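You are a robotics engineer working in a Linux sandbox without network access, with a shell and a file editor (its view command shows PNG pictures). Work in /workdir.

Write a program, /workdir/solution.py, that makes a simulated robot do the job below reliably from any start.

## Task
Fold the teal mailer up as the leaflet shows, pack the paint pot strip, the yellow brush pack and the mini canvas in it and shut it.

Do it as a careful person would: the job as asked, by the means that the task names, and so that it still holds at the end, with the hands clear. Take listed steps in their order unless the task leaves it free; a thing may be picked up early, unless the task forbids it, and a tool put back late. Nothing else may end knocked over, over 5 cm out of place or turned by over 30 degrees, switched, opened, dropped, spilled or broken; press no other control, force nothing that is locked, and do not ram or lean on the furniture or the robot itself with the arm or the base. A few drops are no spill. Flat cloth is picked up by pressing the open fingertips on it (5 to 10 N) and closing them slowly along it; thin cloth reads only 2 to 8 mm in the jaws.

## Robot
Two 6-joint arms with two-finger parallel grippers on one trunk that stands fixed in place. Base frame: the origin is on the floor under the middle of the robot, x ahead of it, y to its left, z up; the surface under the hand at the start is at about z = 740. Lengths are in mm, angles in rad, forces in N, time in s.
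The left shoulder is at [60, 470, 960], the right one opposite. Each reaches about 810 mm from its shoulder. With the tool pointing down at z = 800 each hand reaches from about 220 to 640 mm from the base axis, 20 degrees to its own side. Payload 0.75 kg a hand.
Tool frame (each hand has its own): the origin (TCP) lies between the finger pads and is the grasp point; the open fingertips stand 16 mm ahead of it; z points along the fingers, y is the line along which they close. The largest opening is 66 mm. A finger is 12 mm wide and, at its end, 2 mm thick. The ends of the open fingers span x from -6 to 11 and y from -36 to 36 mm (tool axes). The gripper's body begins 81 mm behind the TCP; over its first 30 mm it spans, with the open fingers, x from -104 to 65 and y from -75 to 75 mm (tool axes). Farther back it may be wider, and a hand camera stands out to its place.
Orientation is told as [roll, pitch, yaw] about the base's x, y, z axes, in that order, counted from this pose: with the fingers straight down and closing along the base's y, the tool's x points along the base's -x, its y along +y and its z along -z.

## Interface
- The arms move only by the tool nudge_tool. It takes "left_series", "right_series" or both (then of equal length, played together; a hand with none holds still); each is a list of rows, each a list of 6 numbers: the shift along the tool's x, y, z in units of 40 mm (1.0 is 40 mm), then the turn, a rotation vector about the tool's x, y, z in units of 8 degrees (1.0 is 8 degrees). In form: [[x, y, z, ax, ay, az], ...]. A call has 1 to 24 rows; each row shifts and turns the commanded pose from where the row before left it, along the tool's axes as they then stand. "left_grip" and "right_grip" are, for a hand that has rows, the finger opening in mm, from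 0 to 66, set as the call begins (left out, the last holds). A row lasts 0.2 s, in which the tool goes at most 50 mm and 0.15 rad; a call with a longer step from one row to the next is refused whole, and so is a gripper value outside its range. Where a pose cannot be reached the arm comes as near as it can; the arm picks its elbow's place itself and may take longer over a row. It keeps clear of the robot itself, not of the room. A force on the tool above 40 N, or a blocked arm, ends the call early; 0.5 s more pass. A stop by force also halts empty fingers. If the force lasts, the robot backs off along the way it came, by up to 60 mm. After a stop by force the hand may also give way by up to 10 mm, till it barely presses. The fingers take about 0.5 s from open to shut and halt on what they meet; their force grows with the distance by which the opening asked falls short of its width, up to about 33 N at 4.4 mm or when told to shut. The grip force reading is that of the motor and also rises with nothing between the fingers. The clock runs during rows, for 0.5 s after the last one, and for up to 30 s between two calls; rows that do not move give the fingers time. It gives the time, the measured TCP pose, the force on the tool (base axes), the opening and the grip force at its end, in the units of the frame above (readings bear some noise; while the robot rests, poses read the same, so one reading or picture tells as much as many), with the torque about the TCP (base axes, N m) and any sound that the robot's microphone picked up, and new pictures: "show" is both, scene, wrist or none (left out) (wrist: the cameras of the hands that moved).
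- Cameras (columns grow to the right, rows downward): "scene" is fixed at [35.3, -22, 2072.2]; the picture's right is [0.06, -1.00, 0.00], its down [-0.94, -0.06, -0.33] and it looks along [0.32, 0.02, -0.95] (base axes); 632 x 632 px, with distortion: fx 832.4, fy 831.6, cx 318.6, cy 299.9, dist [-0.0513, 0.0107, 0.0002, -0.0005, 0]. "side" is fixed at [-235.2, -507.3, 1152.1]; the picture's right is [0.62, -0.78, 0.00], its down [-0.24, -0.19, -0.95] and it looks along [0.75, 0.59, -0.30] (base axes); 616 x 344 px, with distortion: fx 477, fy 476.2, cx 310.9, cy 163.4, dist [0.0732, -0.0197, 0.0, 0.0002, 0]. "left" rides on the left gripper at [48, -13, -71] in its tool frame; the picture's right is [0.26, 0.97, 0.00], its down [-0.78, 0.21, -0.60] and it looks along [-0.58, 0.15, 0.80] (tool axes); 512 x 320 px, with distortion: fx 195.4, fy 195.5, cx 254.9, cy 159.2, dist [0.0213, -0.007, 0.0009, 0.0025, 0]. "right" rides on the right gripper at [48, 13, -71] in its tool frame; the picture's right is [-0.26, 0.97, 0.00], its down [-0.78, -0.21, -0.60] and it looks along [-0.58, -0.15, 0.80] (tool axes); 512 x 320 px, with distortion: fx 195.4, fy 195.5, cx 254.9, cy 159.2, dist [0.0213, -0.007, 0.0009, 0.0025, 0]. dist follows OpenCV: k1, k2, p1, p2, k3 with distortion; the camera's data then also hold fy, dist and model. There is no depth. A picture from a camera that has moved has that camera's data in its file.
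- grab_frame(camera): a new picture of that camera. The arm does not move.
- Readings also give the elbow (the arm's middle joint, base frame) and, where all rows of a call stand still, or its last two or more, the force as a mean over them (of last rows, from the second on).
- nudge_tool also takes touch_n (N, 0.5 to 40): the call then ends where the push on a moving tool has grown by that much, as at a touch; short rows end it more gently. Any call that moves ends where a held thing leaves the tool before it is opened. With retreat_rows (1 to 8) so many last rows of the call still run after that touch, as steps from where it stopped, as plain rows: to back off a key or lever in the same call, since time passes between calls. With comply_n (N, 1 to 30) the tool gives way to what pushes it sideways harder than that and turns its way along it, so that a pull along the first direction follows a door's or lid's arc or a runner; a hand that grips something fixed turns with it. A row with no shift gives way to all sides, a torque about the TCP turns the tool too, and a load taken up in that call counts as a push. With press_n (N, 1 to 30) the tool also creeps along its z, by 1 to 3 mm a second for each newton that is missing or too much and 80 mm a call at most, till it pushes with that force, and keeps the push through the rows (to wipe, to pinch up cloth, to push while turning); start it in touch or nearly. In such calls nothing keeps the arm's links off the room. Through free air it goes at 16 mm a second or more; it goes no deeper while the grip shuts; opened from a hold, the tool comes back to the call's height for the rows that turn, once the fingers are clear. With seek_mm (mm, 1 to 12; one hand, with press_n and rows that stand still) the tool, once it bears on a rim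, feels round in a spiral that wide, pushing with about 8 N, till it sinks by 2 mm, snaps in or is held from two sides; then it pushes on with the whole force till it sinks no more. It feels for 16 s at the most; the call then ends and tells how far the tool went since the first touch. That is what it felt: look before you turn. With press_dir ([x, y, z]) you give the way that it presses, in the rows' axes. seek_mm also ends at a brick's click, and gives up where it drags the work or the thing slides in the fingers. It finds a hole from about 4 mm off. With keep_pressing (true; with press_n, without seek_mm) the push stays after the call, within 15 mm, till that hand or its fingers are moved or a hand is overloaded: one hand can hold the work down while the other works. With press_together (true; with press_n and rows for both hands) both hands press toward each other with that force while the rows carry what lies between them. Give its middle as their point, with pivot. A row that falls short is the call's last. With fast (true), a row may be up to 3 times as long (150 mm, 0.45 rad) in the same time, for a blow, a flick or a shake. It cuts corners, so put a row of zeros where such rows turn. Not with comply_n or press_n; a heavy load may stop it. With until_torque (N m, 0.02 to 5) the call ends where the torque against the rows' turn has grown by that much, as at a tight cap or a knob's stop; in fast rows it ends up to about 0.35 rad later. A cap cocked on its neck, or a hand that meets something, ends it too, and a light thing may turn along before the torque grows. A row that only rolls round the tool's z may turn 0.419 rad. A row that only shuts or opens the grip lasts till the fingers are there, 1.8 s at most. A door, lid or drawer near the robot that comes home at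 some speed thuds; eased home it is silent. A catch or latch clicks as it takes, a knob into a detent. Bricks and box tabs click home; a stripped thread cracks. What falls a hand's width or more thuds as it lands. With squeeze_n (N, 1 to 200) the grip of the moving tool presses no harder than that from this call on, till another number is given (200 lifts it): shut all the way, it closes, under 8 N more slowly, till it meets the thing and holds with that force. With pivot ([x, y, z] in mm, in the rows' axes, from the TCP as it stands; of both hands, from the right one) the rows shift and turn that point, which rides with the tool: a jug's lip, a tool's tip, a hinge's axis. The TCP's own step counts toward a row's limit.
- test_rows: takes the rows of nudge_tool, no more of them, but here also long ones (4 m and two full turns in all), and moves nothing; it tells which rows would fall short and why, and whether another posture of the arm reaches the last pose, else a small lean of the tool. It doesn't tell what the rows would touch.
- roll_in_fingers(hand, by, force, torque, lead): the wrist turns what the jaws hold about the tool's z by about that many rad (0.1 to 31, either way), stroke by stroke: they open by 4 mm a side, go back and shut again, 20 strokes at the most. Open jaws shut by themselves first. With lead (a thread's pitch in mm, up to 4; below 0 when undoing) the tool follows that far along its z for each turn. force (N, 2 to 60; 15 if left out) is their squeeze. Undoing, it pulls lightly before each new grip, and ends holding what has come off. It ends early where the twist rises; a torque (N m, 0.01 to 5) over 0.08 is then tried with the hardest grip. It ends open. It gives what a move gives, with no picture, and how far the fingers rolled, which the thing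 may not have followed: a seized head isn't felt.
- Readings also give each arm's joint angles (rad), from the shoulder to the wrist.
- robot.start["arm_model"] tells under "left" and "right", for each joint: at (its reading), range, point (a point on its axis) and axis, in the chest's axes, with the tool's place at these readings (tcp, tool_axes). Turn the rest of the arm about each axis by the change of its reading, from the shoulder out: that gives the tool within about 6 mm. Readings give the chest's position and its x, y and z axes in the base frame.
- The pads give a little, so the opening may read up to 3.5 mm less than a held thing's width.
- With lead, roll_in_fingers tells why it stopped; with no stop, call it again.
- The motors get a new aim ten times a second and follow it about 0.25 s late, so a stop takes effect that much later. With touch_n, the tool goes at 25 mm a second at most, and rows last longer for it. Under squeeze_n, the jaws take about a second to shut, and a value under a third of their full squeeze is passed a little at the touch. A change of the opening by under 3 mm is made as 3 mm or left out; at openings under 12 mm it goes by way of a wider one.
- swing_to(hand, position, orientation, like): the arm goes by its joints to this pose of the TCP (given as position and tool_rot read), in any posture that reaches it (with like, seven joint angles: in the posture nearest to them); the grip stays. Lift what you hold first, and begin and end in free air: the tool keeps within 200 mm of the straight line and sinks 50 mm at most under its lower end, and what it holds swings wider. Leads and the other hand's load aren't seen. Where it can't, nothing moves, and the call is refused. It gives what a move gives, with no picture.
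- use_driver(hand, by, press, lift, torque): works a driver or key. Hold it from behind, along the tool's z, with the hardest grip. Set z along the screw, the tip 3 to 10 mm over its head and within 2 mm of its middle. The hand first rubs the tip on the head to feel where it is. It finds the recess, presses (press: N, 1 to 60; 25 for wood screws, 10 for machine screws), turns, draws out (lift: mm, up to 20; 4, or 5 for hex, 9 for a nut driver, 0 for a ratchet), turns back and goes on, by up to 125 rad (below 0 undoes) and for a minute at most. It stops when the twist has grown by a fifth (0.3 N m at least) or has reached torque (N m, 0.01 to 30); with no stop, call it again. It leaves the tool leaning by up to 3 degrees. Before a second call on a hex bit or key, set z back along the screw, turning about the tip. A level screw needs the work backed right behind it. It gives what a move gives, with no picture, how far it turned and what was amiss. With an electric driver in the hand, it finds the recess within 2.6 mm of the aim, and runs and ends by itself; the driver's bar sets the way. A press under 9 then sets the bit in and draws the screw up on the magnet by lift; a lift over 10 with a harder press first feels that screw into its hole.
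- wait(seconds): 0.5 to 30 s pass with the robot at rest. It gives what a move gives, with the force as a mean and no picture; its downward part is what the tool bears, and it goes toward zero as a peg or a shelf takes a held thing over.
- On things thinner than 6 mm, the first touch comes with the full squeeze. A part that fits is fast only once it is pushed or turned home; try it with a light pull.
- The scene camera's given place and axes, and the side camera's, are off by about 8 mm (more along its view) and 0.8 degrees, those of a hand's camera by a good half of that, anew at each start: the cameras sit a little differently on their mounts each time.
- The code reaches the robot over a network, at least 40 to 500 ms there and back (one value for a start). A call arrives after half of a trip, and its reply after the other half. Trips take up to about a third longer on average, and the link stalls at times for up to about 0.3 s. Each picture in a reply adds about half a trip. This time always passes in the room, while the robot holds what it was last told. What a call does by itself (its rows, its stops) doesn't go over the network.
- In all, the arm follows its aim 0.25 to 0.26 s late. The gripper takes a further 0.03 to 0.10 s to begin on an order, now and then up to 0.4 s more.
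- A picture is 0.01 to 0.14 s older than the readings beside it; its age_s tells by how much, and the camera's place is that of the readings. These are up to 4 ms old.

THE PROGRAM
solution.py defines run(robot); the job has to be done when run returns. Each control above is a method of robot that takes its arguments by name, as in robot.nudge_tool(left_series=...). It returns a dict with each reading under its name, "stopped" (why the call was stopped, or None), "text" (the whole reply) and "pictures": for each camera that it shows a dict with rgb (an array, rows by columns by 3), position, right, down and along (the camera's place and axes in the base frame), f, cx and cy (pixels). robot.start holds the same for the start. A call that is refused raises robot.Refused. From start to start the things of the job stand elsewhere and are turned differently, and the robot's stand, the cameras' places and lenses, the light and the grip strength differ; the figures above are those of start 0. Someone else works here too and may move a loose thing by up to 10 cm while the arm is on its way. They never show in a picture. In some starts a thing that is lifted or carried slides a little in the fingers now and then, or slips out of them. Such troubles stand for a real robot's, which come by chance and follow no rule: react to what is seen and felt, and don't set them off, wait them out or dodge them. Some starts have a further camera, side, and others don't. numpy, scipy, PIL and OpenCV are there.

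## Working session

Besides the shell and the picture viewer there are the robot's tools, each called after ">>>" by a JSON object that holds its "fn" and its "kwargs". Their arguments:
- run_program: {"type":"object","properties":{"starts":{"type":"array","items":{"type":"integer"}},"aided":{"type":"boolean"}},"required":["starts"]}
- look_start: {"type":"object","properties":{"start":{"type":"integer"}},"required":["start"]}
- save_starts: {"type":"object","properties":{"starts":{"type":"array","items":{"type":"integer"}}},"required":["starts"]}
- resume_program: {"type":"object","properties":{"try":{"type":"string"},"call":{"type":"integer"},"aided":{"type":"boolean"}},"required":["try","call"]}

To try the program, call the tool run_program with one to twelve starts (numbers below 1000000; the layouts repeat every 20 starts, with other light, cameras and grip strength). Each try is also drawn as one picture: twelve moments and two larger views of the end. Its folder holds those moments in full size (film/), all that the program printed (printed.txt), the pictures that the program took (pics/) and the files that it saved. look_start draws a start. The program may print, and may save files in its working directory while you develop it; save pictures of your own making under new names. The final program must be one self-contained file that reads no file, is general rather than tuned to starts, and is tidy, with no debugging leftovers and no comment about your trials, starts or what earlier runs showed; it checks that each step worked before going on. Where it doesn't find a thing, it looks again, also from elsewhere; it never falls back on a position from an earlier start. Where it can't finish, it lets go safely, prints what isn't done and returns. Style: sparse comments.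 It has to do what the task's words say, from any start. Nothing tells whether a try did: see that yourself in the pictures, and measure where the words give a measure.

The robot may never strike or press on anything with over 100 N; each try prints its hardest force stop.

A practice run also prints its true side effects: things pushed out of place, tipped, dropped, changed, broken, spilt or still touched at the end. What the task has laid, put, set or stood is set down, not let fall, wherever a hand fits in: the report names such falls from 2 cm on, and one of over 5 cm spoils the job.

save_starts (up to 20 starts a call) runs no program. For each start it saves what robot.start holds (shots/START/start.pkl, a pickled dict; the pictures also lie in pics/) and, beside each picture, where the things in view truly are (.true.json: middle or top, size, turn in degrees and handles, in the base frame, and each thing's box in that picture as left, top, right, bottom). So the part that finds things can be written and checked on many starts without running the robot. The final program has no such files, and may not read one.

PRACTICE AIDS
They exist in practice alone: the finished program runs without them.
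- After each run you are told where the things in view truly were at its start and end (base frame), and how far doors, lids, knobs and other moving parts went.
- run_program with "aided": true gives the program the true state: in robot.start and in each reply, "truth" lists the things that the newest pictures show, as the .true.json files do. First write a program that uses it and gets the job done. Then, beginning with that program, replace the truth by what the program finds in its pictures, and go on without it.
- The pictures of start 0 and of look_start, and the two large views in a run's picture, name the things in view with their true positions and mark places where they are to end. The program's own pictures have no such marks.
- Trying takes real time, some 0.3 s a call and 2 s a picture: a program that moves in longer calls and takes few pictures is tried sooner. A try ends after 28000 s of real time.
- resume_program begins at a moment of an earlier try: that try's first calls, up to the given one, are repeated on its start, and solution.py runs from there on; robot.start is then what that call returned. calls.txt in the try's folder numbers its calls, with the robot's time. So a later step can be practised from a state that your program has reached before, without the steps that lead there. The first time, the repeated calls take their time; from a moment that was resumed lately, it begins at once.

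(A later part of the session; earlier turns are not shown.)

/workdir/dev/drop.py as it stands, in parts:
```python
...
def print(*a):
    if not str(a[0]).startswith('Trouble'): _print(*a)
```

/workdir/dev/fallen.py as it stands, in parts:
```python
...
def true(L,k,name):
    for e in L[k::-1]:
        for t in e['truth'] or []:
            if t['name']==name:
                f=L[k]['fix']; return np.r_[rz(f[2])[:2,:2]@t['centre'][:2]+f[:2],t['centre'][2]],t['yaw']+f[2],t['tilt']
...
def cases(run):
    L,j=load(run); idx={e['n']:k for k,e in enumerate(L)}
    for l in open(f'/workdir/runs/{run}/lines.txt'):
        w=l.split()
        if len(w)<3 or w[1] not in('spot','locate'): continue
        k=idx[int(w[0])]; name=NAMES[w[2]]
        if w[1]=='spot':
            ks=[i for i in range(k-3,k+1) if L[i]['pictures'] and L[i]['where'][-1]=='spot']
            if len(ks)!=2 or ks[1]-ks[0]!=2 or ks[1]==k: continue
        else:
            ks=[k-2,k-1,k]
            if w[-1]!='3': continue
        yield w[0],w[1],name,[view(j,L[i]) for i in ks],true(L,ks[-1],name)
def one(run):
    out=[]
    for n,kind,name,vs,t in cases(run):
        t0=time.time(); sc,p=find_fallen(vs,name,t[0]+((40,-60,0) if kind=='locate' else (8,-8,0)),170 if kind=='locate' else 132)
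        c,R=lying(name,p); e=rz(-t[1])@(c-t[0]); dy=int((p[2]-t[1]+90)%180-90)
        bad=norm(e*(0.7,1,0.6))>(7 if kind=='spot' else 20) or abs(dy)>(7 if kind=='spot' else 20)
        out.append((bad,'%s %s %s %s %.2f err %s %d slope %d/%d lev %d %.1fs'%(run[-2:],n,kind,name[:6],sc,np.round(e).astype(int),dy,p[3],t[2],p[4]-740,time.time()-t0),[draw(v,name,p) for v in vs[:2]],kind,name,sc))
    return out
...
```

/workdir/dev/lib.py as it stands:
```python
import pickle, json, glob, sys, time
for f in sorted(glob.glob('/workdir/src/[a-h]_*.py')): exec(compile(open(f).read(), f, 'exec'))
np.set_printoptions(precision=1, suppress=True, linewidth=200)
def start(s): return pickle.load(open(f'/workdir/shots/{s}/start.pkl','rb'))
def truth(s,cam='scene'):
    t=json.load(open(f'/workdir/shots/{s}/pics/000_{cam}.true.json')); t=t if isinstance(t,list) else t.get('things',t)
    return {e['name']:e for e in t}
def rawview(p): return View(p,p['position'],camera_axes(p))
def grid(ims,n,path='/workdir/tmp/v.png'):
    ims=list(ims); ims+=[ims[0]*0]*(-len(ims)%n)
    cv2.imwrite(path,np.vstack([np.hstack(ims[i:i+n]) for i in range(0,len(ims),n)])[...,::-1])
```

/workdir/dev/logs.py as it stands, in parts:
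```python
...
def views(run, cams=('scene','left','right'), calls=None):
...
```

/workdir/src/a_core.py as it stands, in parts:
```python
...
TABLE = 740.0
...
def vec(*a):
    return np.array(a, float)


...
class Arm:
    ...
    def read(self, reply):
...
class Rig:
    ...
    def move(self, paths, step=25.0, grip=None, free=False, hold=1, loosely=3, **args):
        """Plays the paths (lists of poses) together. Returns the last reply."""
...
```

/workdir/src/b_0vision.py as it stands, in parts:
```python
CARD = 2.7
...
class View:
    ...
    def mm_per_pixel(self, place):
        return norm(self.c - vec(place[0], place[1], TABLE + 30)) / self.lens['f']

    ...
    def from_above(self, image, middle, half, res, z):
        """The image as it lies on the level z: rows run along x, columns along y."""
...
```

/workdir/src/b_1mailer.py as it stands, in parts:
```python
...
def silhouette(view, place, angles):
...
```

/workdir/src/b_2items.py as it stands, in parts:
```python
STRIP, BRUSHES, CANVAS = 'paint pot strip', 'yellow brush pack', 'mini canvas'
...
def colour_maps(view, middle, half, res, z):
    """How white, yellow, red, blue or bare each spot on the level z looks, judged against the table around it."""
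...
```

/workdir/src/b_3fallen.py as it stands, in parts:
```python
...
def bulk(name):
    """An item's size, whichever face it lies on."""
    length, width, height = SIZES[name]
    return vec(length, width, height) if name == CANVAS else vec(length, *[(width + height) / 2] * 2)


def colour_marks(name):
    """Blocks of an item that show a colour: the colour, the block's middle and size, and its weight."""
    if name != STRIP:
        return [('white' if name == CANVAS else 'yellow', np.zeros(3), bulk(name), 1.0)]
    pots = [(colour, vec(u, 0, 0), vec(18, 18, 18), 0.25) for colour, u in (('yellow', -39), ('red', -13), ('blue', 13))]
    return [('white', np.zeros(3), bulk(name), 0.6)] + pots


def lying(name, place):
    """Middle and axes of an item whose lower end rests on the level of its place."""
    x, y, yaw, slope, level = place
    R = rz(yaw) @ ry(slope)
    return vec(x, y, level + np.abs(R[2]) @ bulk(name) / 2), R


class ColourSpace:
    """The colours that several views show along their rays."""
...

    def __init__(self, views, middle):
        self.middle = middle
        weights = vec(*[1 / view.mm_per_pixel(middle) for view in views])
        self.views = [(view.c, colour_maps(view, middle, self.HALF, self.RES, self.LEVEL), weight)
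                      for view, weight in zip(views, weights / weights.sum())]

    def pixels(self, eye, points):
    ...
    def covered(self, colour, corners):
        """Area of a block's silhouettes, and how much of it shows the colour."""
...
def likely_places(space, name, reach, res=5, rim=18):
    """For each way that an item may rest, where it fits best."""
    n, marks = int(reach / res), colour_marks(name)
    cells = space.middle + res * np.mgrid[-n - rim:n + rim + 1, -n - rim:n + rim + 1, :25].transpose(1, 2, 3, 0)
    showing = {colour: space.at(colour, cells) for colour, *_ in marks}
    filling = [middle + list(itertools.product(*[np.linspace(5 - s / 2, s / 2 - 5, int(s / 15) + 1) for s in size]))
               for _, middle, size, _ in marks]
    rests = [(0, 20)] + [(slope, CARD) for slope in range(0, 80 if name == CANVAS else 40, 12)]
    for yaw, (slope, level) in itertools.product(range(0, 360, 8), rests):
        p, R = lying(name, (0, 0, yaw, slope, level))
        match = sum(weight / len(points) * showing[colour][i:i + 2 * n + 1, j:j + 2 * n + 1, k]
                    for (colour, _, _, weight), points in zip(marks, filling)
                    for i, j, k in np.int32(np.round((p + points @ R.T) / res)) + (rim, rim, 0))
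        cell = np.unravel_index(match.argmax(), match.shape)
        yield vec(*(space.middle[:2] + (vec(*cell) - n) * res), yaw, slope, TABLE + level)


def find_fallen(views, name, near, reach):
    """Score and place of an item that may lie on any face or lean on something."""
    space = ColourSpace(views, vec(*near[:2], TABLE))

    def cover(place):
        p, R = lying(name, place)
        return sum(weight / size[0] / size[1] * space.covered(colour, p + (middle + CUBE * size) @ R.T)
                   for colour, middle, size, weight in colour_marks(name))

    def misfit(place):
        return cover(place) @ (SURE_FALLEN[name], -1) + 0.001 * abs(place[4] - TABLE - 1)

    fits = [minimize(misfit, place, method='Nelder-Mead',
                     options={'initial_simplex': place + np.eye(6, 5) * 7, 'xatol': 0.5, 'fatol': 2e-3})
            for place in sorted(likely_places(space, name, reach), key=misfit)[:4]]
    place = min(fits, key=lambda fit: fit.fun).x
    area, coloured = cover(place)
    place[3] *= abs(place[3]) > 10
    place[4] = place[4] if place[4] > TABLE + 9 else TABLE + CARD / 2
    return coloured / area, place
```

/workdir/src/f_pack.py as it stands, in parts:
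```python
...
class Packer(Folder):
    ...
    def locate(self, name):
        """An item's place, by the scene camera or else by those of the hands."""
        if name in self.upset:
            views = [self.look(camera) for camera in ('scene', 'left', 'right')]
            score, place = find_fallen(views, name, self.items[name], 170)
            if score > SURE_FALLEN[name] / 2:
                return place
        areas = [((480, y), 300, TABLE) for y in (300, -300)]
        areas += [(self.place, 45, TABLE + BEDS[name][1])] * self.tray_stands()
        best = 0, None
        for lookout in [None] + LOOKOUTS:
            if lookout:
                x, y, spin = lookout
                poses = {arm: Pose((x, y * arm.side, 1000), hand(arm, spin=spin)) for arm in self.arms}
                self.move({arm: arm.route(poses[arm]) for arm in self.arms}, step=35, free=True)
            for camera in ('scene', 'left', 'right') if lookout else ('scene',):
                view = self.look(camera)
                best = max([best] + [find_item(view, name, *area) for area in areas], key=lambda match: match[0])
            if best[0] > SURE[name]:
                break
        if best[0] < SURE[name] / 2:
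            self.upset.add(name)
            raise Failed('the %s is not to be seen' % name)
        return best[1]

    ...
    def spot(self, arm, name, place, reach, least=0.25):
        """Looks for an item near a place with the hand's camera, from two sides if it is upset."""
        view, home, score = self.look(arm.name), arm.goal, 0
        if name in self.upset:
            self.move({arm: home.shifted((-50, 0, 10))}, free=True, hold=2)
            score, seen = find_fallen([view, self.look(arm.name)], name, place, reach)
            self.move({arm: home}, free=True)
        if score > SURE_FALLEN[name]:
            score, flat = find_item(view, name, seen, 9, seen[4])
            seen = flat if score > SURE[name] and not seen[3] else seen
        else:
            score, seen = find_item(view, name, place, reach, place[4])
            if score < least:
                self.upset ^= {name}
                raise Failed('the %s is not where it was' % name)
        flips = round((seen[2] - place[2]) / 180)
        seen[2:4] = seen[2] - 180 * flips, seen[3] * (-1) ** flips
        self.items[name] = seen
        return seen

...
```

```bash
cd /workdir; python3 - <<'E'
import re
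p='src/b_3fallen.py'; s=open(p).read()
s=s.replace("""    rests = [(0, 20)] + [(slope, CARD) for slope in range(0, 80 if name == CANVAS else 40, 12)]
""","""    rests = itertools.product(range(0, 80 if name == CANVAS else 40, 12), (CARD, 20))
""").replace("""    for yaw, (slope, level) in itertools.product(range(0, 360, 8), rests):""","""    for yaw, (slope, level) in itertools.product(range(0, 360, 8), rests):""")
s=s.replace("""    pots = [(colour, vec(u, 0, 0), vec(18, 18, 18), 0.25) for colour, u in (('yellow', -39), ('red', -13), ('blue', 13))]
    return [('white', np.zeros(3), bulk(name), 0.6)] + pots
""","""    return [('white', np.zeros(3), bulk(name), 0.6)] + \\
        [(colour, vec(u, 0, 0), vec(18, 18, 18), 0.25) for colour, u in (('yellow', -39), ('red', -13), ('blue', 13))]
""")
open(p,'w').write(s)
E
time python3 dev/fallen.py 088_start30 -a
```

```text
  30 446 locate paint  0.25 err [ 0  1 -3] 0 slope 0/90 lev 1 0.9s
  30 451 spot paint  0.47 err [ 3 -2 -3] 0 slope 0/90 lev 1 0.6s
  30 480 locate paint  0.23 err [0 2 0] -2 slope 0/90 lev 1 0.9s
  30 485 spot paint  0.41 err [1 1 0] 0 slope 0/90 lev 1 0.6s
  30 509 spot paint  0.44 err [ 2 -4 -3] 0 slope 0/90 lev 1 0.6s
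  30 560 locate yellow 0.45 err [ 0 -2  1] 0 slope 0/0 lev 1 0.4s
  30 565 spot yellow 0.63 err [-2  0  1] 0 slope 0/0 lev 1 0.3s
  30 572 spot yellow 0.67 err [-1  0  1] 0 slope 0/0 lev 1 0.3s
  30 602 locate yellow 0.46 err [ -3  -1 -32] 3 slope 0/28 lev 1 0.4s
  30 608 spot yellow 0.59 err [-2 -2 11] -2 slope 12/28 lev 27 0.3s
  30 626 spot yellow 0.65 err [-3  1  1] -1 slope 0/0 lev 1 0.3s
! 30 679 locate mini c 0.31 err [ -1  -5 -13] -86 slope 69/49 lev 1 0.5s
! 30 687 spot mini c 0.64 err [  1   2 -15] -78 slope 60/49 lev 1 0.4s
! 30 694 spot mini c 0.56 err [  2 -12 -13] 81 slope 69/49 lev 1 0.4s
! 30 702 spot mini c 0.35 err [-87  -3 -27] -7 slope 27/49 lev 1 0.4s
! 30 708 spot mini c 0.68 err [ -9  50 -44] -85 slope 0/49 lev 1 0.4s
! 30 722 locate mini c 0.30 err [ -1  -3 -13] -85 slope 67/49 lev 1 0.5s
! 30 728 spot mini c 0.64 err [  2   0 -14] -79 slope 63/49 lev 1 0.4s
! 30 734 spot mini c 0.61 err [  2 -11 -13] 85 slope 69/49 lev 1 0.4s
! 30 817 locate mini c 0.30 err [ -1  -3 -13] -86 slope 69/49 lev 1 0.5s
! 30 823 spot mini c 0.00 err [ 15 -30 -22] -39 slope 39/49 lev 1 0.4s
! 30 832 spot mini c 0.33 err [ 111 -172  -33] -46 slope 16/49 lev 1 0.4s
! 30 839 spot mini c 0.28 err [161 138 -34] -6 slope 15/49 lev 1 0.4s
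! 30 845 spot mini c 0.00 err [ 97 -87 -24] -42 slope 33/49 lev 1 0.4s
locate paint pot strip 2 bad 0 good scores [23 25]
locate yellow brush pack 2 bad 0 good scores [45 46]
locate mini canvas 3 bad 3 good scores []
spot paint pot strip 3 bad 0 good scores [41 44 47]
spot yellow brush pack 4 bad 0 good scores [59 63 65 67]
spot mini canvas 10 bad 10 good scores []
real	0m12.143s
user	0m12.069s
sys	0m0.442s
```

View /workdir/tmp/v.png

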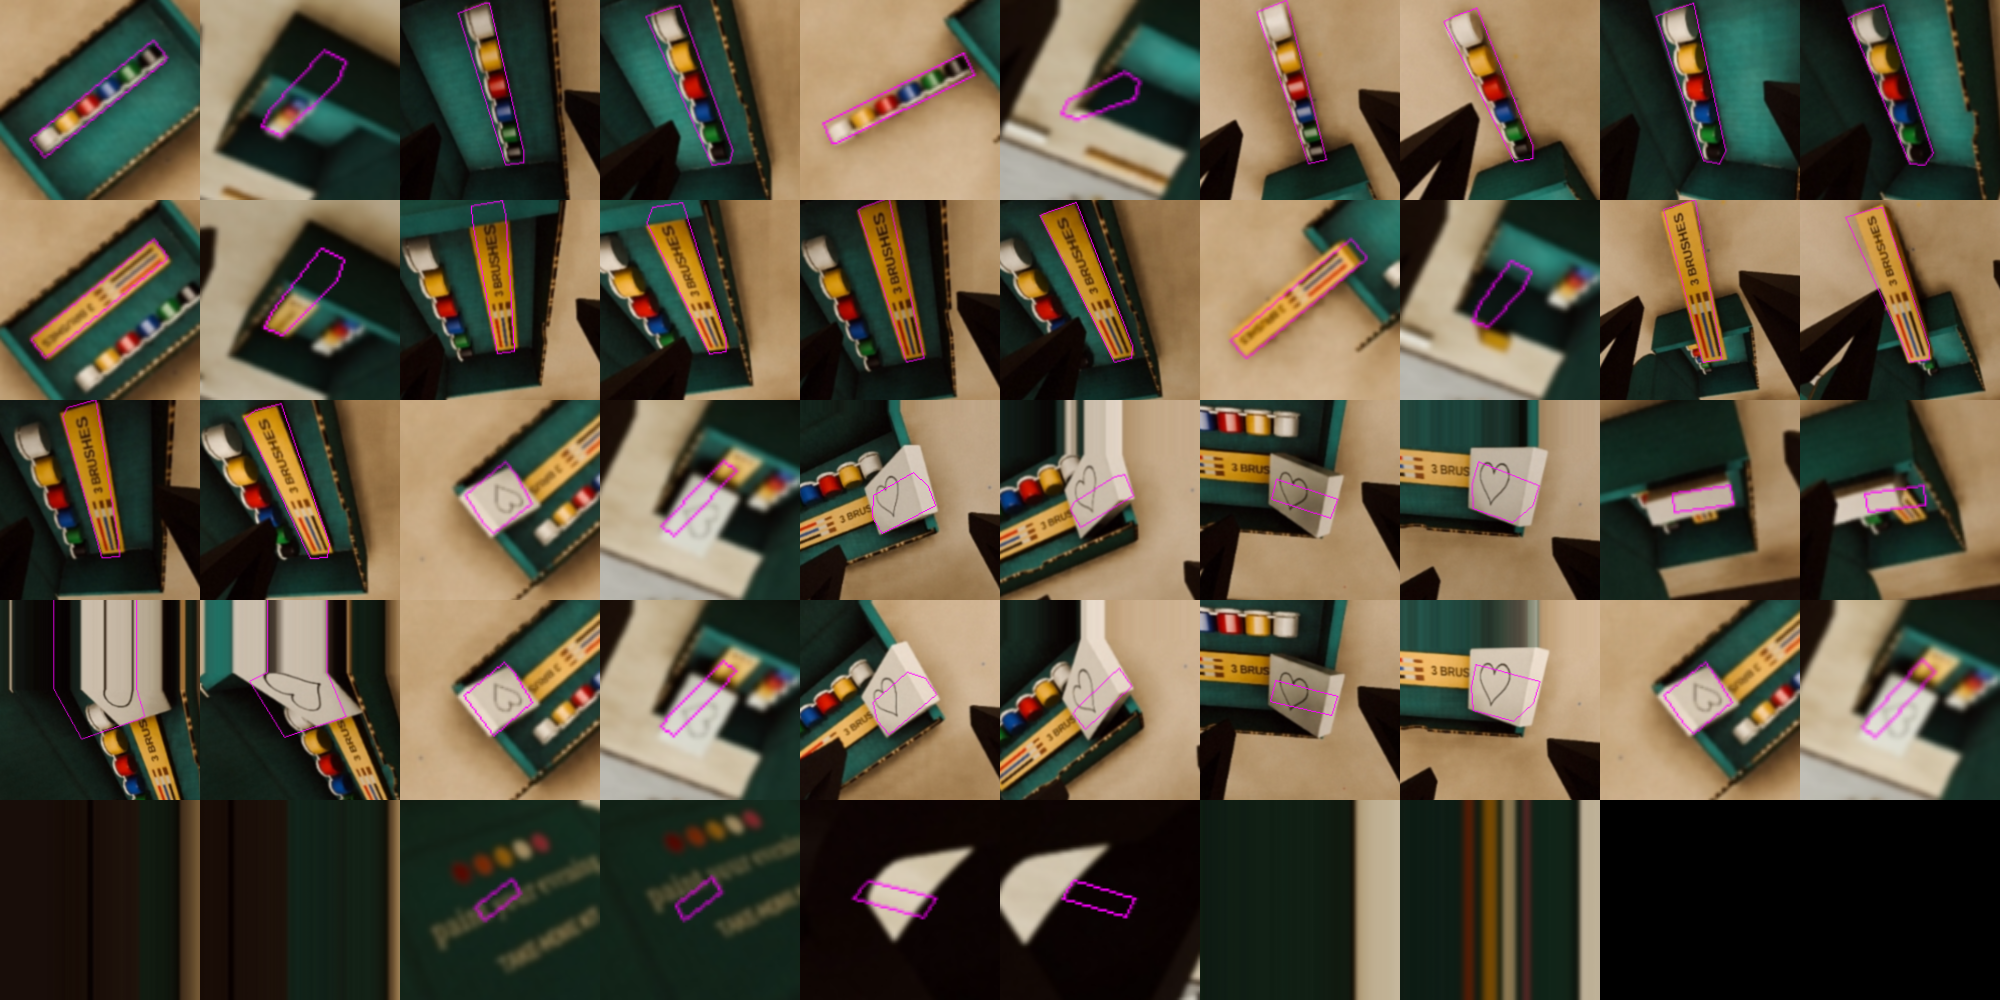

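```bash
cd /workdir; cat > dev/x36.py <<'E'
__name__='x'
exec(open('/workdir/dev/fallen.py').read())
ims=[]
for n,kind,name,vs,t in cases('088_start30'):
    if name!=CANVAS or n not in('679','687','694'): continue
    mid=vec(*t[0][:2],TABLE)
    for v in vs[:2]:
        m=colour_maps(v,mid,150,1.0,TABLE+20)
        rgb=np.nan_to_num(v.from_above(v.rgb,mid,150,1.0,TABLE+20))
        ims+=[np.uint8(np.clip(rgb,0,255)),np.uint8(np.dstack([m['white']]*3)*255)]
    print(n,t,[v.table for v in vs])
    sp=ColourSpace(vs,mid)
    for sg in(1,-1):
        pl=vec(*t[0][:2],t[1],sg*49,TABLE+20); p,R=lying(name,pl); pl[4]+=t[0][2]-p[2]; p,R=lying(name,pl)
        c=sp.covered('white',p+(CUBE*bulk(name))@R.T)/76/51; print(pl,c,c[1]/c[0],c@(0.45,-1))
    sc,pl=find_fallen(vs,name,t[0],132); p,R=lying(name,pl); c=sp.covered('white',p+(CUBE*bulk(name))@R.T)/76/51; print('fit',pl,c,'%.2f %.3f'%(c[1]/c[0],c@(0.45,-1)))
grid(ims,4)
E
python3 dev/x36.py
```

```text
679 (array([385.3, -72.8, 793. ]), np.float64(-93.62276939156014), 49) [array([ 0.4, -0.2,  5.1], dtype=float32), array([ 0.3, -0.1,  5.1], dtype=float32), array([ 0.4, -0.1,  5.1], dtype=float32)]
[385.3 -72.8 -93.6  49.  759.1] [2.5 0.4] 0.1626165177779158 0.7055816560280006
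[385.3 -72.8 -93.6 -49.  759.1] [2.3 0.4] 0.17734100999781058 0.6188245039037534
fit [381.5 -71.3 360.1  69.1 741.4] [1.1 0.3] 0.27 0.191
687 (array([385.3, -72.8, 793. ]), np.float64(-93.62276939156014), 49) [array([ 0.4, -0.2,  5. ], dtype=float32), array([ 0.4, -0.2,  5.1], dtype=float32)]
[385.3 -72.8 -93.6  49.  759.1] [1.5 0.5] 0.36634953858008956 0.12323592378096093
[385.3 -72.8 -93.6 -49.  759.1] [1.3 0.6] 0.4506492709222852 -0.0008592419265498474
fit [386.9 -75.    4.6  60.3 741.4] [0.6 0.4] 0.64 -0.116
694 (array([385.3, -72.8, 793. ]), np.float64(-93.62276939156014), 49) [array([ 0.4, -0.2,  5.1], dtype=float32), array([ 0.5, -0.2,  5. ], dtype=float32)]
[385.3 -72.8 -93.6  49.  759.1] [1.3 0.4] 0.31110921744489034 0.18511909968354168
[385.3 -72.8 -93.6 -49.  759.1] [1.4 0.6] 0.4170849825284138 0.046374202124763286
fit [374.9 -77.3 181.   68.8 741.4] [0.6 0.3] 0.55 -0.058
```

View /workdir/tmp/v.png

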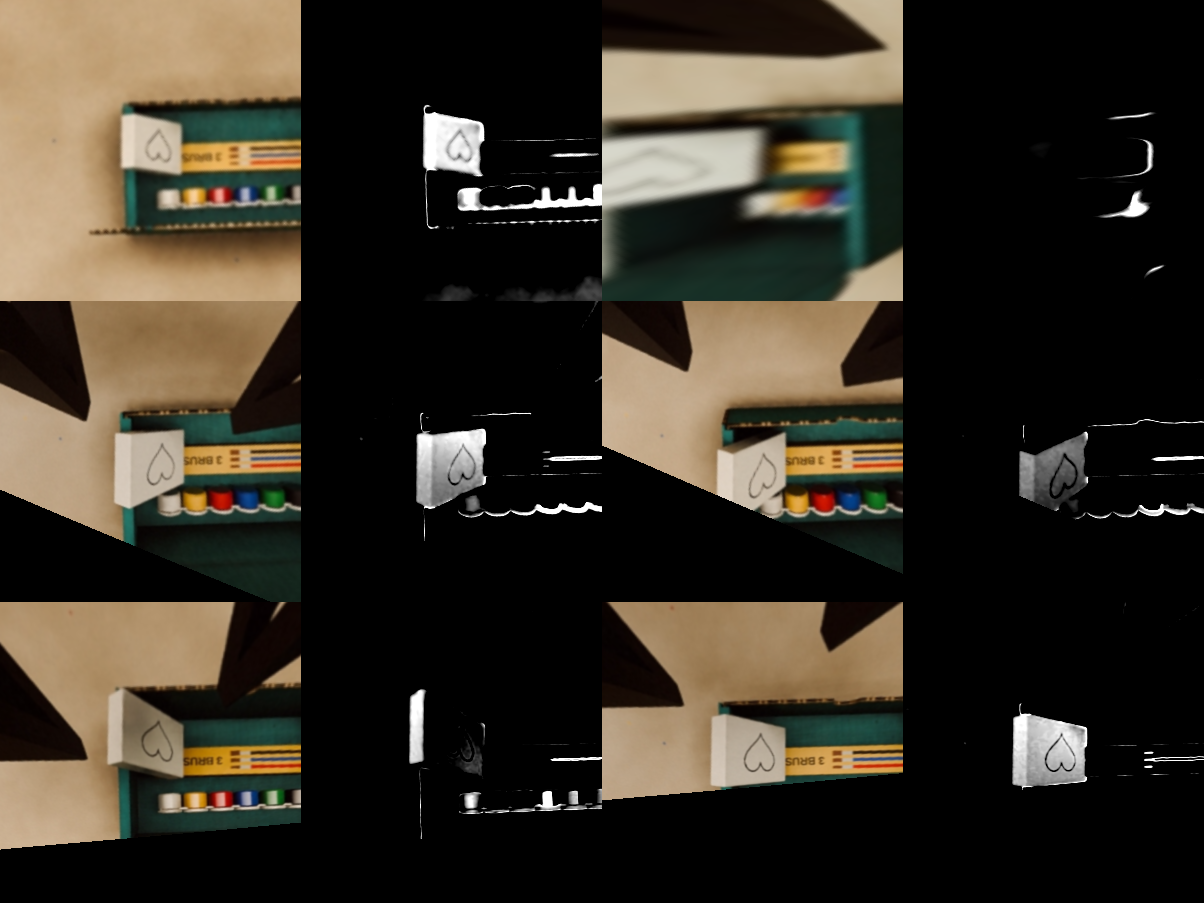

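```bash
cd /workdir; cat src/b_0vision.py src/b_1mailer.py
```

```text
CARD = 2.7
HALF_OUTLINE = [(-110, 0), (-113, 7), (-120, 10), (-120, 101), (-117.8, 102), (-116, 133), (-102, 157), (-67, 157),
                (-61.5, 155), (-61.5, 163), (-58, 164), (-55, 226.7), (55, 226.7), (58, 164), (61.5, 163),
                (61.5, 155), (67, 157), (102, 157), (116, 133), (118, 102), (122, 95), (125, 100), (129, 107.5),
                (136, 117), (148, 127.5), (172, 141.5), (216, 141.5), (233, 94), (240.5, 93), (241, 88), (274, 88),
                (283, 85.5), (289.5, 79), (292, 70), (292, 0)]
OUTLINE = np.array(HALF_OUTLINE + [(u, -v) for u, v in HALF_OUTLINE[-2:0:-1]], float)

SIDES = {1: 'left', -1: 'right'}


class Panel:
    """A panel of the flat blank: u runs from the front wall to the lid, v to the left."""

    def __init__(self, parent, hinge, outward, outline):
        self.parent, self.outline = parent, np.array(outline, float)
        self.corners = np.concatenate([np.linspace(a, b, int(norm(b - a) / 60) + 1, endpoint=False)
                                       for a, b in zip(self.outline, np.roll(self.outline, -1, 0))])
        self.hinge, self.outward = vec(*hinge, CARD / 2), vec(*outward, 0)


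def make_panels():
    whole = lambda half: half + [(u, -v) for u, v in half[::-1] if v]
    panels = {
        'base': Panel(None, (0, 0), (0, 0), whole([(-61.5, 103.2), (61.5, 103.2)])),
        'front wall': Panel('base', (-61.5, 0), (-1, 0),
                            whole([(-110, 0), (-113, 7), (-120, 10), (-120, 100), (-61.5, 100)])),
        'back wall': Panel('base', (61.5, 0), (1, 0), whole([(61.5, 100), (120.4, 100)])),
        'lid': Panel('back wall', (120.4, 0), (1, 0), whole([(120.4, 92), (240.2, 92)])),
        'tuck flap': Panel('lid', (240.2, 0), (1, 0), whole([(240.2, 88), (274, 88), (283, 85.5), (289.5, 79),
                                                             (292, 70)]))}
    ear = [(64, 100), (67, 157), (102, 157), (116, 133), (118, 100)]
    wing = [(123, 92), (125, 100), (129, 107.5), (136, 117), (148, 127.5), (172, 141.5), (216, 141.5), (233, 92)]
    for s, side in SIDES.items():
        for name, parent, hinge, outline in (
                ('front ear', 'front wall', 100, [(-u, v) for u, v in ear]),
                ('back ear', 'back wall', 100, ear),
                ('outer wall', 'base', 103.2, [(-61.5, 103.2), (-61.5, 162.4), (61.5, 162.4), (61.5, 103.2)]),
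                ('wall top', side + ' outer wall', 162.4, [(-60, 162.4), (-58, 169.1), (58, 169.1), (60, 162.4)]),
                ('inner wall', side + ' wall top', 169.1, [(-58, 169.1), (-55, 226.7), (55, 226.7), (58, 169.1)]),
                ('lid wing', 'lid', 92, wing)):
            panels[side + ' ' + name] = Panel(parent, (0, s * hinge), (0, s), [(u, s * v) for u, v in outline])
    return panels


PANELS = make_panels()


def folded(angles):
    """For each panel the turn and shift that take it from the flat blank to its folded place."""
    frames = {'base': (np.eye(3), np.zeros(3))}
    for name, panel in PANELS.items():
        if panel.parent:
            R, t = frames[panel.parent]
            E = turn(1, -panel.outward[0] * np.radians(angles.get(name, 0))) if panel.outward[0] else \
                turn(0, panel.outward[1] * np.radians(angles.get(name, 0)))
            frames[name] = R @ E, t + R @ (panel.hinge - E @ panel.hinge)
    return frames


def colour_features(rgb):
    """Red over blue, green over red and brightness, as logarithms."""
    r, g, b = np.log(rgb + 10).transpose(2, 0, 1)
    return np.dstack([r - b, g - r, (r + g + b) / 3])


class View:
    """A picture with the best known pose of its camera. card is 1 on teal, -1 on the backdrop and near 0 elsewhere."""

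    def __init__(self, picture, place, axes):
        self.lens = {k: picture[k] for k in ('f', 'cx', 'cy')}
        self.lens.update(fy=picture.get('fy', picture['f']), dist=picture.get('dist', np.zeros(5)))
        self.c, self.R = place, axes
        self.rgb = cv2.GaussianBlur(picture['rgb'].astype(np.float32), (0, 0), 0.7)
        self.table = self.table_colour()
        warm, _, light = (colour_features(self.rgb) - self.table).transpose(2, 0, 1)
        teal = (self.rgb[..., 1] - self.rgb[..., 0]) / (self.rgb[..., 1] + self.rgb[..., 0] + 20)
        backdrop = (teal < 0.03) & (((warm > -0.17) & (light > -1.1)) | (light > -0.2))
        self.card = np.float32(np.where(teal > 0.12, 1, np.where(backdrop, -1, 0.1 * (light < -1.4))))

    def hide(self, balls):
        """Leaves out what lies behind these balls."""
        hidden = np.zeros(self.card.shape, np.uint8)
        for middle, radius in balls:
            if self.depth(middle) > 1.2 * radius:
                cv2.circle(hidden, tuple(int(x) for x in np.clip(self.project(middle), -9000, 9000)),
                           int(self.lens['f'] * radius / self.depth(middle)), 1, -1)
        self.card[hidden > 0], self.rgb[hidden > 0] = 0, 0

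    def project(self, points, nudge=None):
        c, R = (self.c, self.R) if nudge is None else (self.c + nudge[:3], expm(nudge[3:]) @ self.R)
        X = (points - c) @ R
        depth = np.maximum(X[..., 2], 1)
        x, y = X[..., 0] / depth, X[..., 1] / depth
        k1, k2, p1, p2, k3 = self.lens['dist']
        r2 = np.minimum(x * x + y * y, 3.2)
        g = 1 + r2 * (k1 + r2 * (k2 + r2 * k3))
        return np.stack([self.lens['f'] * (x * g + 2 * p1 * x * y + p2 * (r2 + 2 * x * x)) + self.lens['cx'],
                         self.lens['fy'] * (y * g + p1 * (r2 + 2 * y * y) + 2 * p2 * x * y) + self.lens['cy']], -1)

    def depth(self, points):
        return (points - self.c) @ self.R[:, 2]

    def mm_per_pixel(self, place):
        return norm(self.c - vec(place[0], place[1], TABLE + 30)) / self.lens['f']

    def nudge(self, d):
        self.c, self.R = self.c + d[:3], expm(d[3:]) @ self.R

    def table_colour(self):
        features = colour_features(self.rgb[::4, ::4]).reshape(-1, 3)
        warm, green, light = features.T
        table = (warm > 0.25) & (warm < 1.2) & (green < 0) & (green > -0.45) & (light > 4.4)
        return np.float32(np.median(features[table], 0) if table.sum() > 200 else (0.5, -0.2, 5))

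    def from_above(self, image, middle, half, res, z):
        """The image as it lies on the level z: rows run along x, columns along y."""
        ticks = np.arange(-half, half + 1e-6, res)
        x, y = np.meshgrid(middle[0] + ticks, middle[1] + ticks, indexing='ij')
        points = np.stack([x, y, np.full_like(x, z)], -1)
        pixels = np.where(self.depth(points)[..., None] > 20, self.project(points), -9)
        return sample(image, pixels)


def sample(image, pixels):
    pixels = pixels.astype(np.float32)
    return cv2.remap(image, pixels[..., 0], pixels[..., 1], cv2.INTER_LINEAR, borderValue=(np.nan,) * 4)


def along_polygon(corners, spacing):
    """Points on a polygon's sides, and the sides' directions."""
    points, ways = [], []
    for a, b in zip(corners, np.roll(corners, -1, 0)):
        n = int(norm(b - a) / spacing)
        points += [a + (b - a) * (i + 0.5) / n for i in range(n)]
        ways += [unit(b - a)] * n
    return np.array(points), np.array(ways)


def on_table(place, points):
    """From the mailer's frame (x, y, yaw in degrees) to the base frame."""
    return vec(place[0], place[1], TABLE) + points @ rz(place[2]).T


def search_blank(view, middle, half, yaws):
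    """Coarse place of the flat blank, by matching its shape."""
    res = 5.0
    card = np.nan_to_num(view.from_above(view.card, middle, half, res, TABLE + CARD))
    area, pad, best = np.sum(card > 0.5), 66, (0, None)
    score = np.pad(np.where(card < 0, card / 2, card * (card > 0.5)), pad)
    for yaw in yaws:
        shape = np.zeros((2 * pad + 1,) * 2, np.uint8)
        corners = OUTLINE @ rz(yaw)[:2, :2].T / res + pad
        cv2.fillPoly(shape, [np.round(corners[:, ::-1] * 16).astype(np.int32)], 1, shift=4)
        match = cv2.matchTemplate(score, shape.astype(np.float32), cv2.TM_CCORR)
        i, j = np.unravel_index(match.argmax(), match.shape)
        if match[i, j] > best[0]:
            best = match[i, j], vec(middle[0] - half + i * res, middle[1] - half + j * res, yaw)
    return best[1] if best[0] > max(0.6 * area, 400) else None


def edge_normals(view, points, ways):
    at = view.project(points)
    t = view.project(points + ways) - at
    return at, np.c_[-t[:, 1], t[:, 0]] / (np.linalg.norm(t, axis=1)[:, None] + 1e-9)


def card_edges(view, at, normal, radius):
    """Where the card ends and the backdrop begins, looked for along each outward normal."""
    d = np.arange(-radius - 3, radius + 3.01, 0.5)
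    lines = at[:, None] + normal[:, None] * d[None, :, None]
    red, card = sample(view.rgb, lines)[..., 0], sample(view.card, lines)
    rise = (red[:, 8:-4] - red[:, 4:-8]) / (np.maximum(red[:, 12:], red[:, 8:-4]) + 60)
    inside = np.nan_to_num(card[:, :-12])
    shadow = (inside < 0.5) & (np.maximum.accumulate(inside, 1) > 0.9)
    ok = (inside > 0.05) & ~shadow & (card[:, 12:] < -0.5)
    score = np.nan_to_num(rise) * (1 - 0.3 * (d[6:-6] / radius) ** 2)
    k, i = np.clip((score * ok).argmax(1), 1, score.shape[1] - 2), np.arange(len(at))
    a, b, c = score[i, k - 1], score[i, k], score[i, k + 1]
    offset = d[6:-6][k] + 0.25 * np.clip((c - a) / (2 * b - a - c + 1e-9), -1, 1)
    return ok[i, k] & (b > 0.08) & (b >= np.maximum(a, c)), at + normal * offset[:, None]


def fit_camera_to_blank(view, place, radii=(16, 11, 7, 4, 3, 3)):
    """Moves the view's camera till the blank's outline fits. Returns the fit's information matrix."""
    flat, ways = along_polygon(OUTLINE, 4)
    points = on_table(place, np.c_[flat, np.full(len(flat), CARD)])
    ways = np.c_[ways, np.zeros(len(ways))] @ rz(place[2]).T
    outward = np.cross([0, 0, 1.0], ways)
    scale = vec(1, 1, 1, 0.005, 0.005, 0.005)
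    for radius in radii:
        at, normal = edge_normals(view, points, ways)
        normal *= np.sign(np.sum(normal * (view.project(points + outward) - at), 1))[:, None]
        good, target = card_edges(view, at, normal, radius)
        good &= view.depth(points) > 20
        if good.sum() < 50:
            return None
        damping = 0.3 if radius > 8 else 0.02
        fit = least_squares(lambda x: np.r_[np.sum((view.project(points[good], x * scale) - target[good])
                                                   * normal[good], 1), x * damping],
                            np.zeros(6), loss='cauchy', f_scale=max(0.5, radius / 5))
        view.nudge(fit.x * scale)
    if np.median(np.abs(fit.fun[:-6])) > 0.5:
        return None
    J = fit.jac / scale
    return J.T @ J


def sight_blank(view, place, half=450, spread=9):
    """The camera's pose in the blank's frame and the weight of that measurement, or None."""
    found = search_blank(view, place, half, place[2] + np.arange(-spread, spread + 1, 3))
    if found is None:
        return None
    c, R = view.c, view.R
    information = fit_camera_to_blank(view, found)
    if information is None:
        return None
    rays = (on_table(found, np.array([[0, 0, 0], [0, 99, 0], [0, -99, 0]])) - view.c) @ view.R @ R.T
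    middle, a, b = c + rays * (TABLE - c[2]) / rays[:, 2:]
    seen = vec(middle[0], middle[1], np.degrees(np.arctan2(b[0] - a[0], a[1] - b[1])))
    M = rz(found[2])
    frame = np.kron(np.eye(2), M)
    floor = np.diag(np.r_[[0.7] * 3, np.radians([0.2] * 3)] ** 2)
    covariance = frame.T @ np.linalg.inv(information) @ frame * 4 + floor
    return (M.T @ (view.c - vec(found[0], found[1], TABLE)), M.T @ view.R,
            np.linalg.inv(np.linalg.cholesky(covariance)), seen)


def sight_error(sight, c, R, place):
    M = rz(place[2])
    return sight[2] @ np.r_[M.T @ (c - vec(place[0], place[1], TABLE)) - sight[0], logm(M.T @ R @ sight[1].T)]


HINGES = [name for name, panel in PANELS.items() if panel.parent]
PANEL_EDGES = {name: [np.c_[a, np.zeros(len(a))] for a in along_polygon(panel.outline, 5)]
               for name, panel in PANELS.items()}


def faces(view, place, angles):
    """For each panel the turn and shift that take its outline to the face that the camera sees."""
    M, out = rz(place[2]), {}
    for name, (R, t) in folded(angles).items():
        R, t = M @ R, vec(place[0], place[1], TABLE) + M @ t
        out[name] = R, t + R[:, 2] * CARD * ((view.c - t) @ R[:, 2] > 0)
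    return out


def silhouette(view, place, angles):
    mask = np.zeros(view.card.shape, np.uint8)
    for name, (R, t) in faces(view, place, angles).items():
        corners = PANELS[name].corners @ R[:, :2].T + t
        if view.depth(corners).min() > 20:
            cv2.fillPoly(mask, [np.int32(np.clip(view.project(corners), -9000, 9000) * 16)], 1, shift=4)
    return mask


def overlap(views, place, angles):
    """Teal area within the model's silhouette, less the area of backdrop within it, in square mm."""
    return sum(view.card[silhouette(view, place, angles) > 0].sum() * view.mm_per_pixel(place) ** 2 for view in views)


def search_mailer(view, place, angles, reach, spread):
    """Coarse place of the part-folded mailer, by matching its silhouette."""
    res, pad, z = 5.0, 68, TABLE + 20
    n = int(reach / res)
    card = np.nan_to_num(view.from_above(view.card, place, (n + pad) * res, res, z))
    best = 0, place
    for yaw in place[2] + np.arange(-spread, spread + 1, 3):
        shape = view.from_above(np.float32(silhouette(view, vec(*place[:2], yaw), angles)), place, pad * res, res, z)
        match = cv2.matchTemplate(card, np.nan_to_num(shape), cv2.TM_CCORR)
        i, j = np.unravel_index(match.argmax(), match.shape)
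        if match[i, j] > best[0]:
            best = match[i, j], vec(place[0] + (i - n) * res, place[1] + (j - n) * res, yaw)
    return best[1]


def silhouette_edges(view, place, angles, radius):
    """For each panel: those of its points that lie on the silhouette, where they are seen, and the normals there."""
    mask = np.float32(cv2.morphologyEx(silhouette(view, place, angles), cv2.MORPH_CLOSE, np.ones((5, 5))))
    found = {}
    for name, (R, t) in faces(view, place, angles).items():
        points, ways = PANEL_EDGES[name]
        at, normal = edge_normals(view, points @ R.T + t, ways @ R.T)
        behind, ahead = sample(mask, np.stack([at - 2.5 * normal, at + 2.5 * normal]))
        normal *= np.sign(np.nan_to_num(behind - ahead))[:, None]
        good, target = card_edges(view, at, normal, max(3, round(radius / view.mm_per_pixel(place))))
        good &= (np.abs(behind - ahead) > 0.9) & (view.depth(points @ R.T + t) > 20)
        if good.any():
            found[name] = points[good], target[good], normal[good]
    return found


def search_angles(views, place, angles, choices):
    """Tries each group's other angles, and takes them where the silhouette then fits clearly better."""
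    def score(trial):
        return overlap(views, place, trial) - 4 * sum(abs(trial[name] - angles[name]) for name in HINGES)

    best, top = angles, score(angles)
    for group in choices + choices[:2]:
        for choice in group:
            trial = {**best, **choice}
            gain = score(trial) - top
            if gain > 200:
                best, top = trial, top + gain
    return best


def fit_mailer(views, place, angles, loose, radii=(14, 9, 6, 4)):
    """Place and hinge angles that fit the silhouette's edges, and the number of edge points that agree."""
    mean = np.r_[place, [angles[name] for name in HINGES]]
    sigma = np.r_[20, 20, 10, [5 if name in loose else 0.7 for name in HINGES]]
    z, agreeing = np.zeros(len(mean)), 0

    def state(z):
        x = mean + z * sigma
        return x[:3], dict(zip(HINGES, x[3:]))

    def errors(z):
        out = [z]
        for view, found in zip(views, edges):
            frames = faces(view, *state(z))
            if found:
                points = np.concatenate([e[0] @ frames[name][0].T + frames[name][1] for name, e in found.items()])
                target, normal = (np.concatenate([e[k] for e in found.values()]) for k in (1, 2))
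                e = np.sum((view.project(points) - target) * normal, 1) * view.mm_per_pixel(place) / 1.5
                out.append(e / (1 + e * e / (radius / 4) ** 2) ** 0.35)
        return np.concatenate(out)

    for radius in radii:
        edges = [silhouette_edges(view, *state(z), radius) for view in views]
        fit = least_squares(errors, z, method='lm', xtol=1e-2, ftol=1e-3, max_nfev=200)
        z, agreeing = fit.x, np.sum(np.abs(fit.fun[len(z):]) < 1)
    return state(z) + (agreeing,)
```

```bash
cd /workdir; cat dev/ed.py; python3 - <<'E'
p='src/b_3fallen.py'; s=open(p).read()
s=s.replace("""    def __init__(self, views, middle):
        self.middle = middle
        weights = vec(*[1 / view.mm_per_pixel(middle) for view in views])
        self.views = [(view.c, colour_maps(view, middle, self.HALF, self.RES, self.LEVEL), weight)
                      for view, weight in zip(views, weights / weights.sum())]
""","""    def __init__(self, views, middle, mailer):
        self.middle, self.views = middle, []
        window = middle, self.HALF, self.RES, self.LEVEL
        weights = vec(*[1 / view.mm_per_pixel(middle) for view in views])
        for view, weight in zip(views, weights / weights.sum()):
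            maps = colour_maps(view, *window)
            # In the shade the canvas has the table's colour, and shows only against the mailer.
            card = cv2.erode(np.nan_to_num(view.from_above(np.float32(silhouette(view, *mailer)), *window)),
                             np.ones((5, 5)))
            maps['pale'] = (3 - maps['coloured']) / 2 * np.clip(maps['white'] + card, 0.3, 1)
            self.views.append((view.c, maps, weight))
""").replace("[('white' if name == CANVAS","[('pale' if name == CANVAS").replace("def find_fallen(views, name, near, reach):","def find_fallen(views, name, near, reach, mailer):").replace("ColourSpace(views, vec(*near[:2], TABLE))","ColourSpace(views, vec(*near[:2], TABLE), mailer)")
open(p,'w').write(s)
p='src/f_pack.py'; s=open(p).read()
s=s.replace("find_fallen(views, name, self.items[name], 170)","find_fallen(views, name, self.items[name], 170, (self.place, self.angles))").replace("name, place, reach)\n            self.move({arm: home}","name, place, reach, (self.place, self.angles))\n            self.move({arm: home}")
open(p,'w').write(s)
p='dev/fallen.py'; s=open(p).read()
s=s.replace("true(L,ks[-1],name)\n","true(L,ks[-1],name),(L[k]['place'],L[k]['angles'])\n").replace("for n,kind,name,vs,t in cases(run)","for n,kind,name,vs,t,mailer in cases(run)").replace("else 132)","else 132,mailer)")
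open(p,'w').write(s)
E
time python3 dev/fallen.py 088_start30 -a | grep -E "mini"
```

```text
def sub(f,a,b,n=None):
    f='/workdir/src/'+f; s=open(f).read(); assert a in s,(f,a); open(f,'w').write(s.replace(a,b))
def between(f,a,b,new):
    f='/workdir/src/'+f; s=open(f).read(); i=s.index(a); k=s.index(b,i) if b else len(s); open(f,'w').write(s[:i]+new+s[k:])
  30 679 locate mini c 0.76 err [-10   0   7] 4 slope 37/49 lev 30 0.7s
! 30 687 spot mini c 0.92 err [ 0 12 -6] -83 slope 31/49 lev 19 0.4s
  30 694 spot mini c 0.96 err [-2 -1 -4] 1 slope 50/49 lev 14 0.4s
! 30 702 spot mini c 0.85 err [-34   0  -7] 15 slope 39/49 lev 15 0.5s
! 30 708 spot mini c 0.70 err [-16  52 -44] 79 slope 0/49 lev 1 0.5s
  30 722 locate mini c 0.74 err [-9  0  7] 4 slope 38/49 lev 30 0.6s
! 30 728 spot mini c 0.93 err [ 0 13 -4] -84 slope 25/49 lev 25 0.5s
  30 734 spot mini c 0.95 err [-2  0 -3] 0 slope 49/49 lev 15 0.5s
  30 817 locate mini c 0.75 err [-10   0   7] 4 slope 37/49 lev 30 0.7s
! 30 823 spot mini c 0.29 err [-111  152  -17] -12 slope 51/49 lev 1 0.5s
! 30 832 spot mini c 0.75 err [ 47 -12  20] -84 slope 25/49 lev 48 0.5s
! 30 839 spot mini c 0.32 err [158 133 -33] -7 slope 16/49 lev 1 0.4s
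! 30 845 spot mini c 0.58 err [-141  102  -16] 85 slope 53/49 lev 1 0.5s
locate mini canvas 3 bad 0 good scores [74 75 76]
spot mini canvas 10 bad 8 good scores [95 96]
real	0m14.507s
user	0m13.701s
sys	0m0.667s
```

```bash
cd /workdir; python3 - <<'E'
p='src/b_3fallen.py'; s=open(p).read()
s=s.replace("""    fits = [minimize(misfit, place, method='Nelder-Mead',
                     options={'initial_simplex': place + np.eye(6, 5) * 7, 'xatol': 0.5, 'fatol': 2e-3})
            for place in sorted(likely_places(space, name, reach), key=misfit)[:4]]
""","""    sectors = itertools.groupby(likely_places(space, name, reach), lambda place: place[2] // 30)
    fits = [minimize(misfit, place, method='Nelder-Mead',
                     options={'initial_simplex': place + np.eye(6, 5) * 7, 'xatol': 0.5, 'fatol': 2e-3})
            for place in sorted((min(places, key=misfit) for _, places in sectors), key=misfit)[:6]]
""")
open(p,'w').write(s)
E
time python3 dev/fallen.py 088_start30 -a
```

```text
  30 446 locate paint  0.26 err [-1  2 -3] 0 slope 0/90 lev 1 1.4s
  30 451 spot paint  0.47 err [ 3 -2 -3] 0 slope 0/90 lev 1 0.8s
  30 480 locate paint  0.23 err [-1  2  0] -2 slope 0/90 lev 1 1.4s
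  30 485 spot paint  0.41 err [1 1 0] 0 slope 0/90 lev 1 0.9s
  30 509 spot paint  0.44 err [ 2 -4 -3] 0 slope 0/90 lev 1 0.9s
  30 560 locate yellow 0.45 err [ 0 -2  1] 0 slope 0/0 lev 1 0.5s
  30 565 spot yellow 0.63 err [-2  0  1] 0 slope 0/0 lev 1 0.4s
  30 572 spot yellow 0.67 err [-1  0  1] 0 slope 0/0 lev 1 0.4s
  30 602 locate yellow 0.46 err [ -1  -2 -32] 2 slope 0/28 lev 1 0.5s
  30 608 spot yellow 0.64 err [-3  3 -3] -3 slope 10/28 lev 16 0.4s
  30 626 spot yellow 0.65 err [-3  1  1] -1 slope 0/0 lev 1 0.4s
  30 679 locate mini c 0.76 err [-10   0   7] 3 slope 37/49 lev 30 0.8s
! 30 687 spot mini c 0.92 err [ -2  14 -15] -83 slope 25/49 lev 14 0.5s
  30 694 spot mini c 0.96 err [-2 -1 -4] 1 slope 50/49 lev 14 0.5s
! 30 702 spot mini c 0.85 err [-34   0  -7] 15 slope 39/49 lev 15 0.5s
! 30 708 spot mini c 0.85 err [-21  19 -13] 9 slope 82/49 lev 1 0.5s
  30 722 locate mini c 0.75 err [-10   0   7] 4 slope 38/49 lev 30 0.7s
! 30 728 spot mini c 0.93 err [ -2  16 -13] -84 slope 18/49 lev 19 0.5s
  30 734 spot mini c 0.95 err [-1  0 -3] 0 slope 49/49 lev 16 0.5s
  30 817 locate mini c 0.75 err [-8 -1  8] 3 slope 36/49 lev 32 0.8s
! 30 823 spot mini c 0.30 err [-115  187  -16] 3 slope -52/49 lev 1 0.5s
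! 30 832 spot mini c 0.75 err [ 47 -12  20] -84 slope 25/49 lev 48 0.6s
! 30 839 spot mini c 0.33 err [188 125 -34] -7 slope 15/49 lev 1 0.5s
! 30 845 spot mini c 0.59 err [-141  100  -16] 87 slope 55/49 lev 1 0.5s
locate paint pot strip 2 bad 0 good scores [23 26]
locate yellow brush pack 2 bad 0 good scores [45 46]
locate mini canvas 3 bad 0 good scores [75 75 76]
spot paint pot strip 3 bad 0 good scores [41 44 47]
spot yellow brush pack 4 bad 0 good scores [63 64 65 67]
spot mini canvas 10 bad 8 good scores [95 96]
real	0m16.790s
user	0m15.652s
sys	0m0.767s
```

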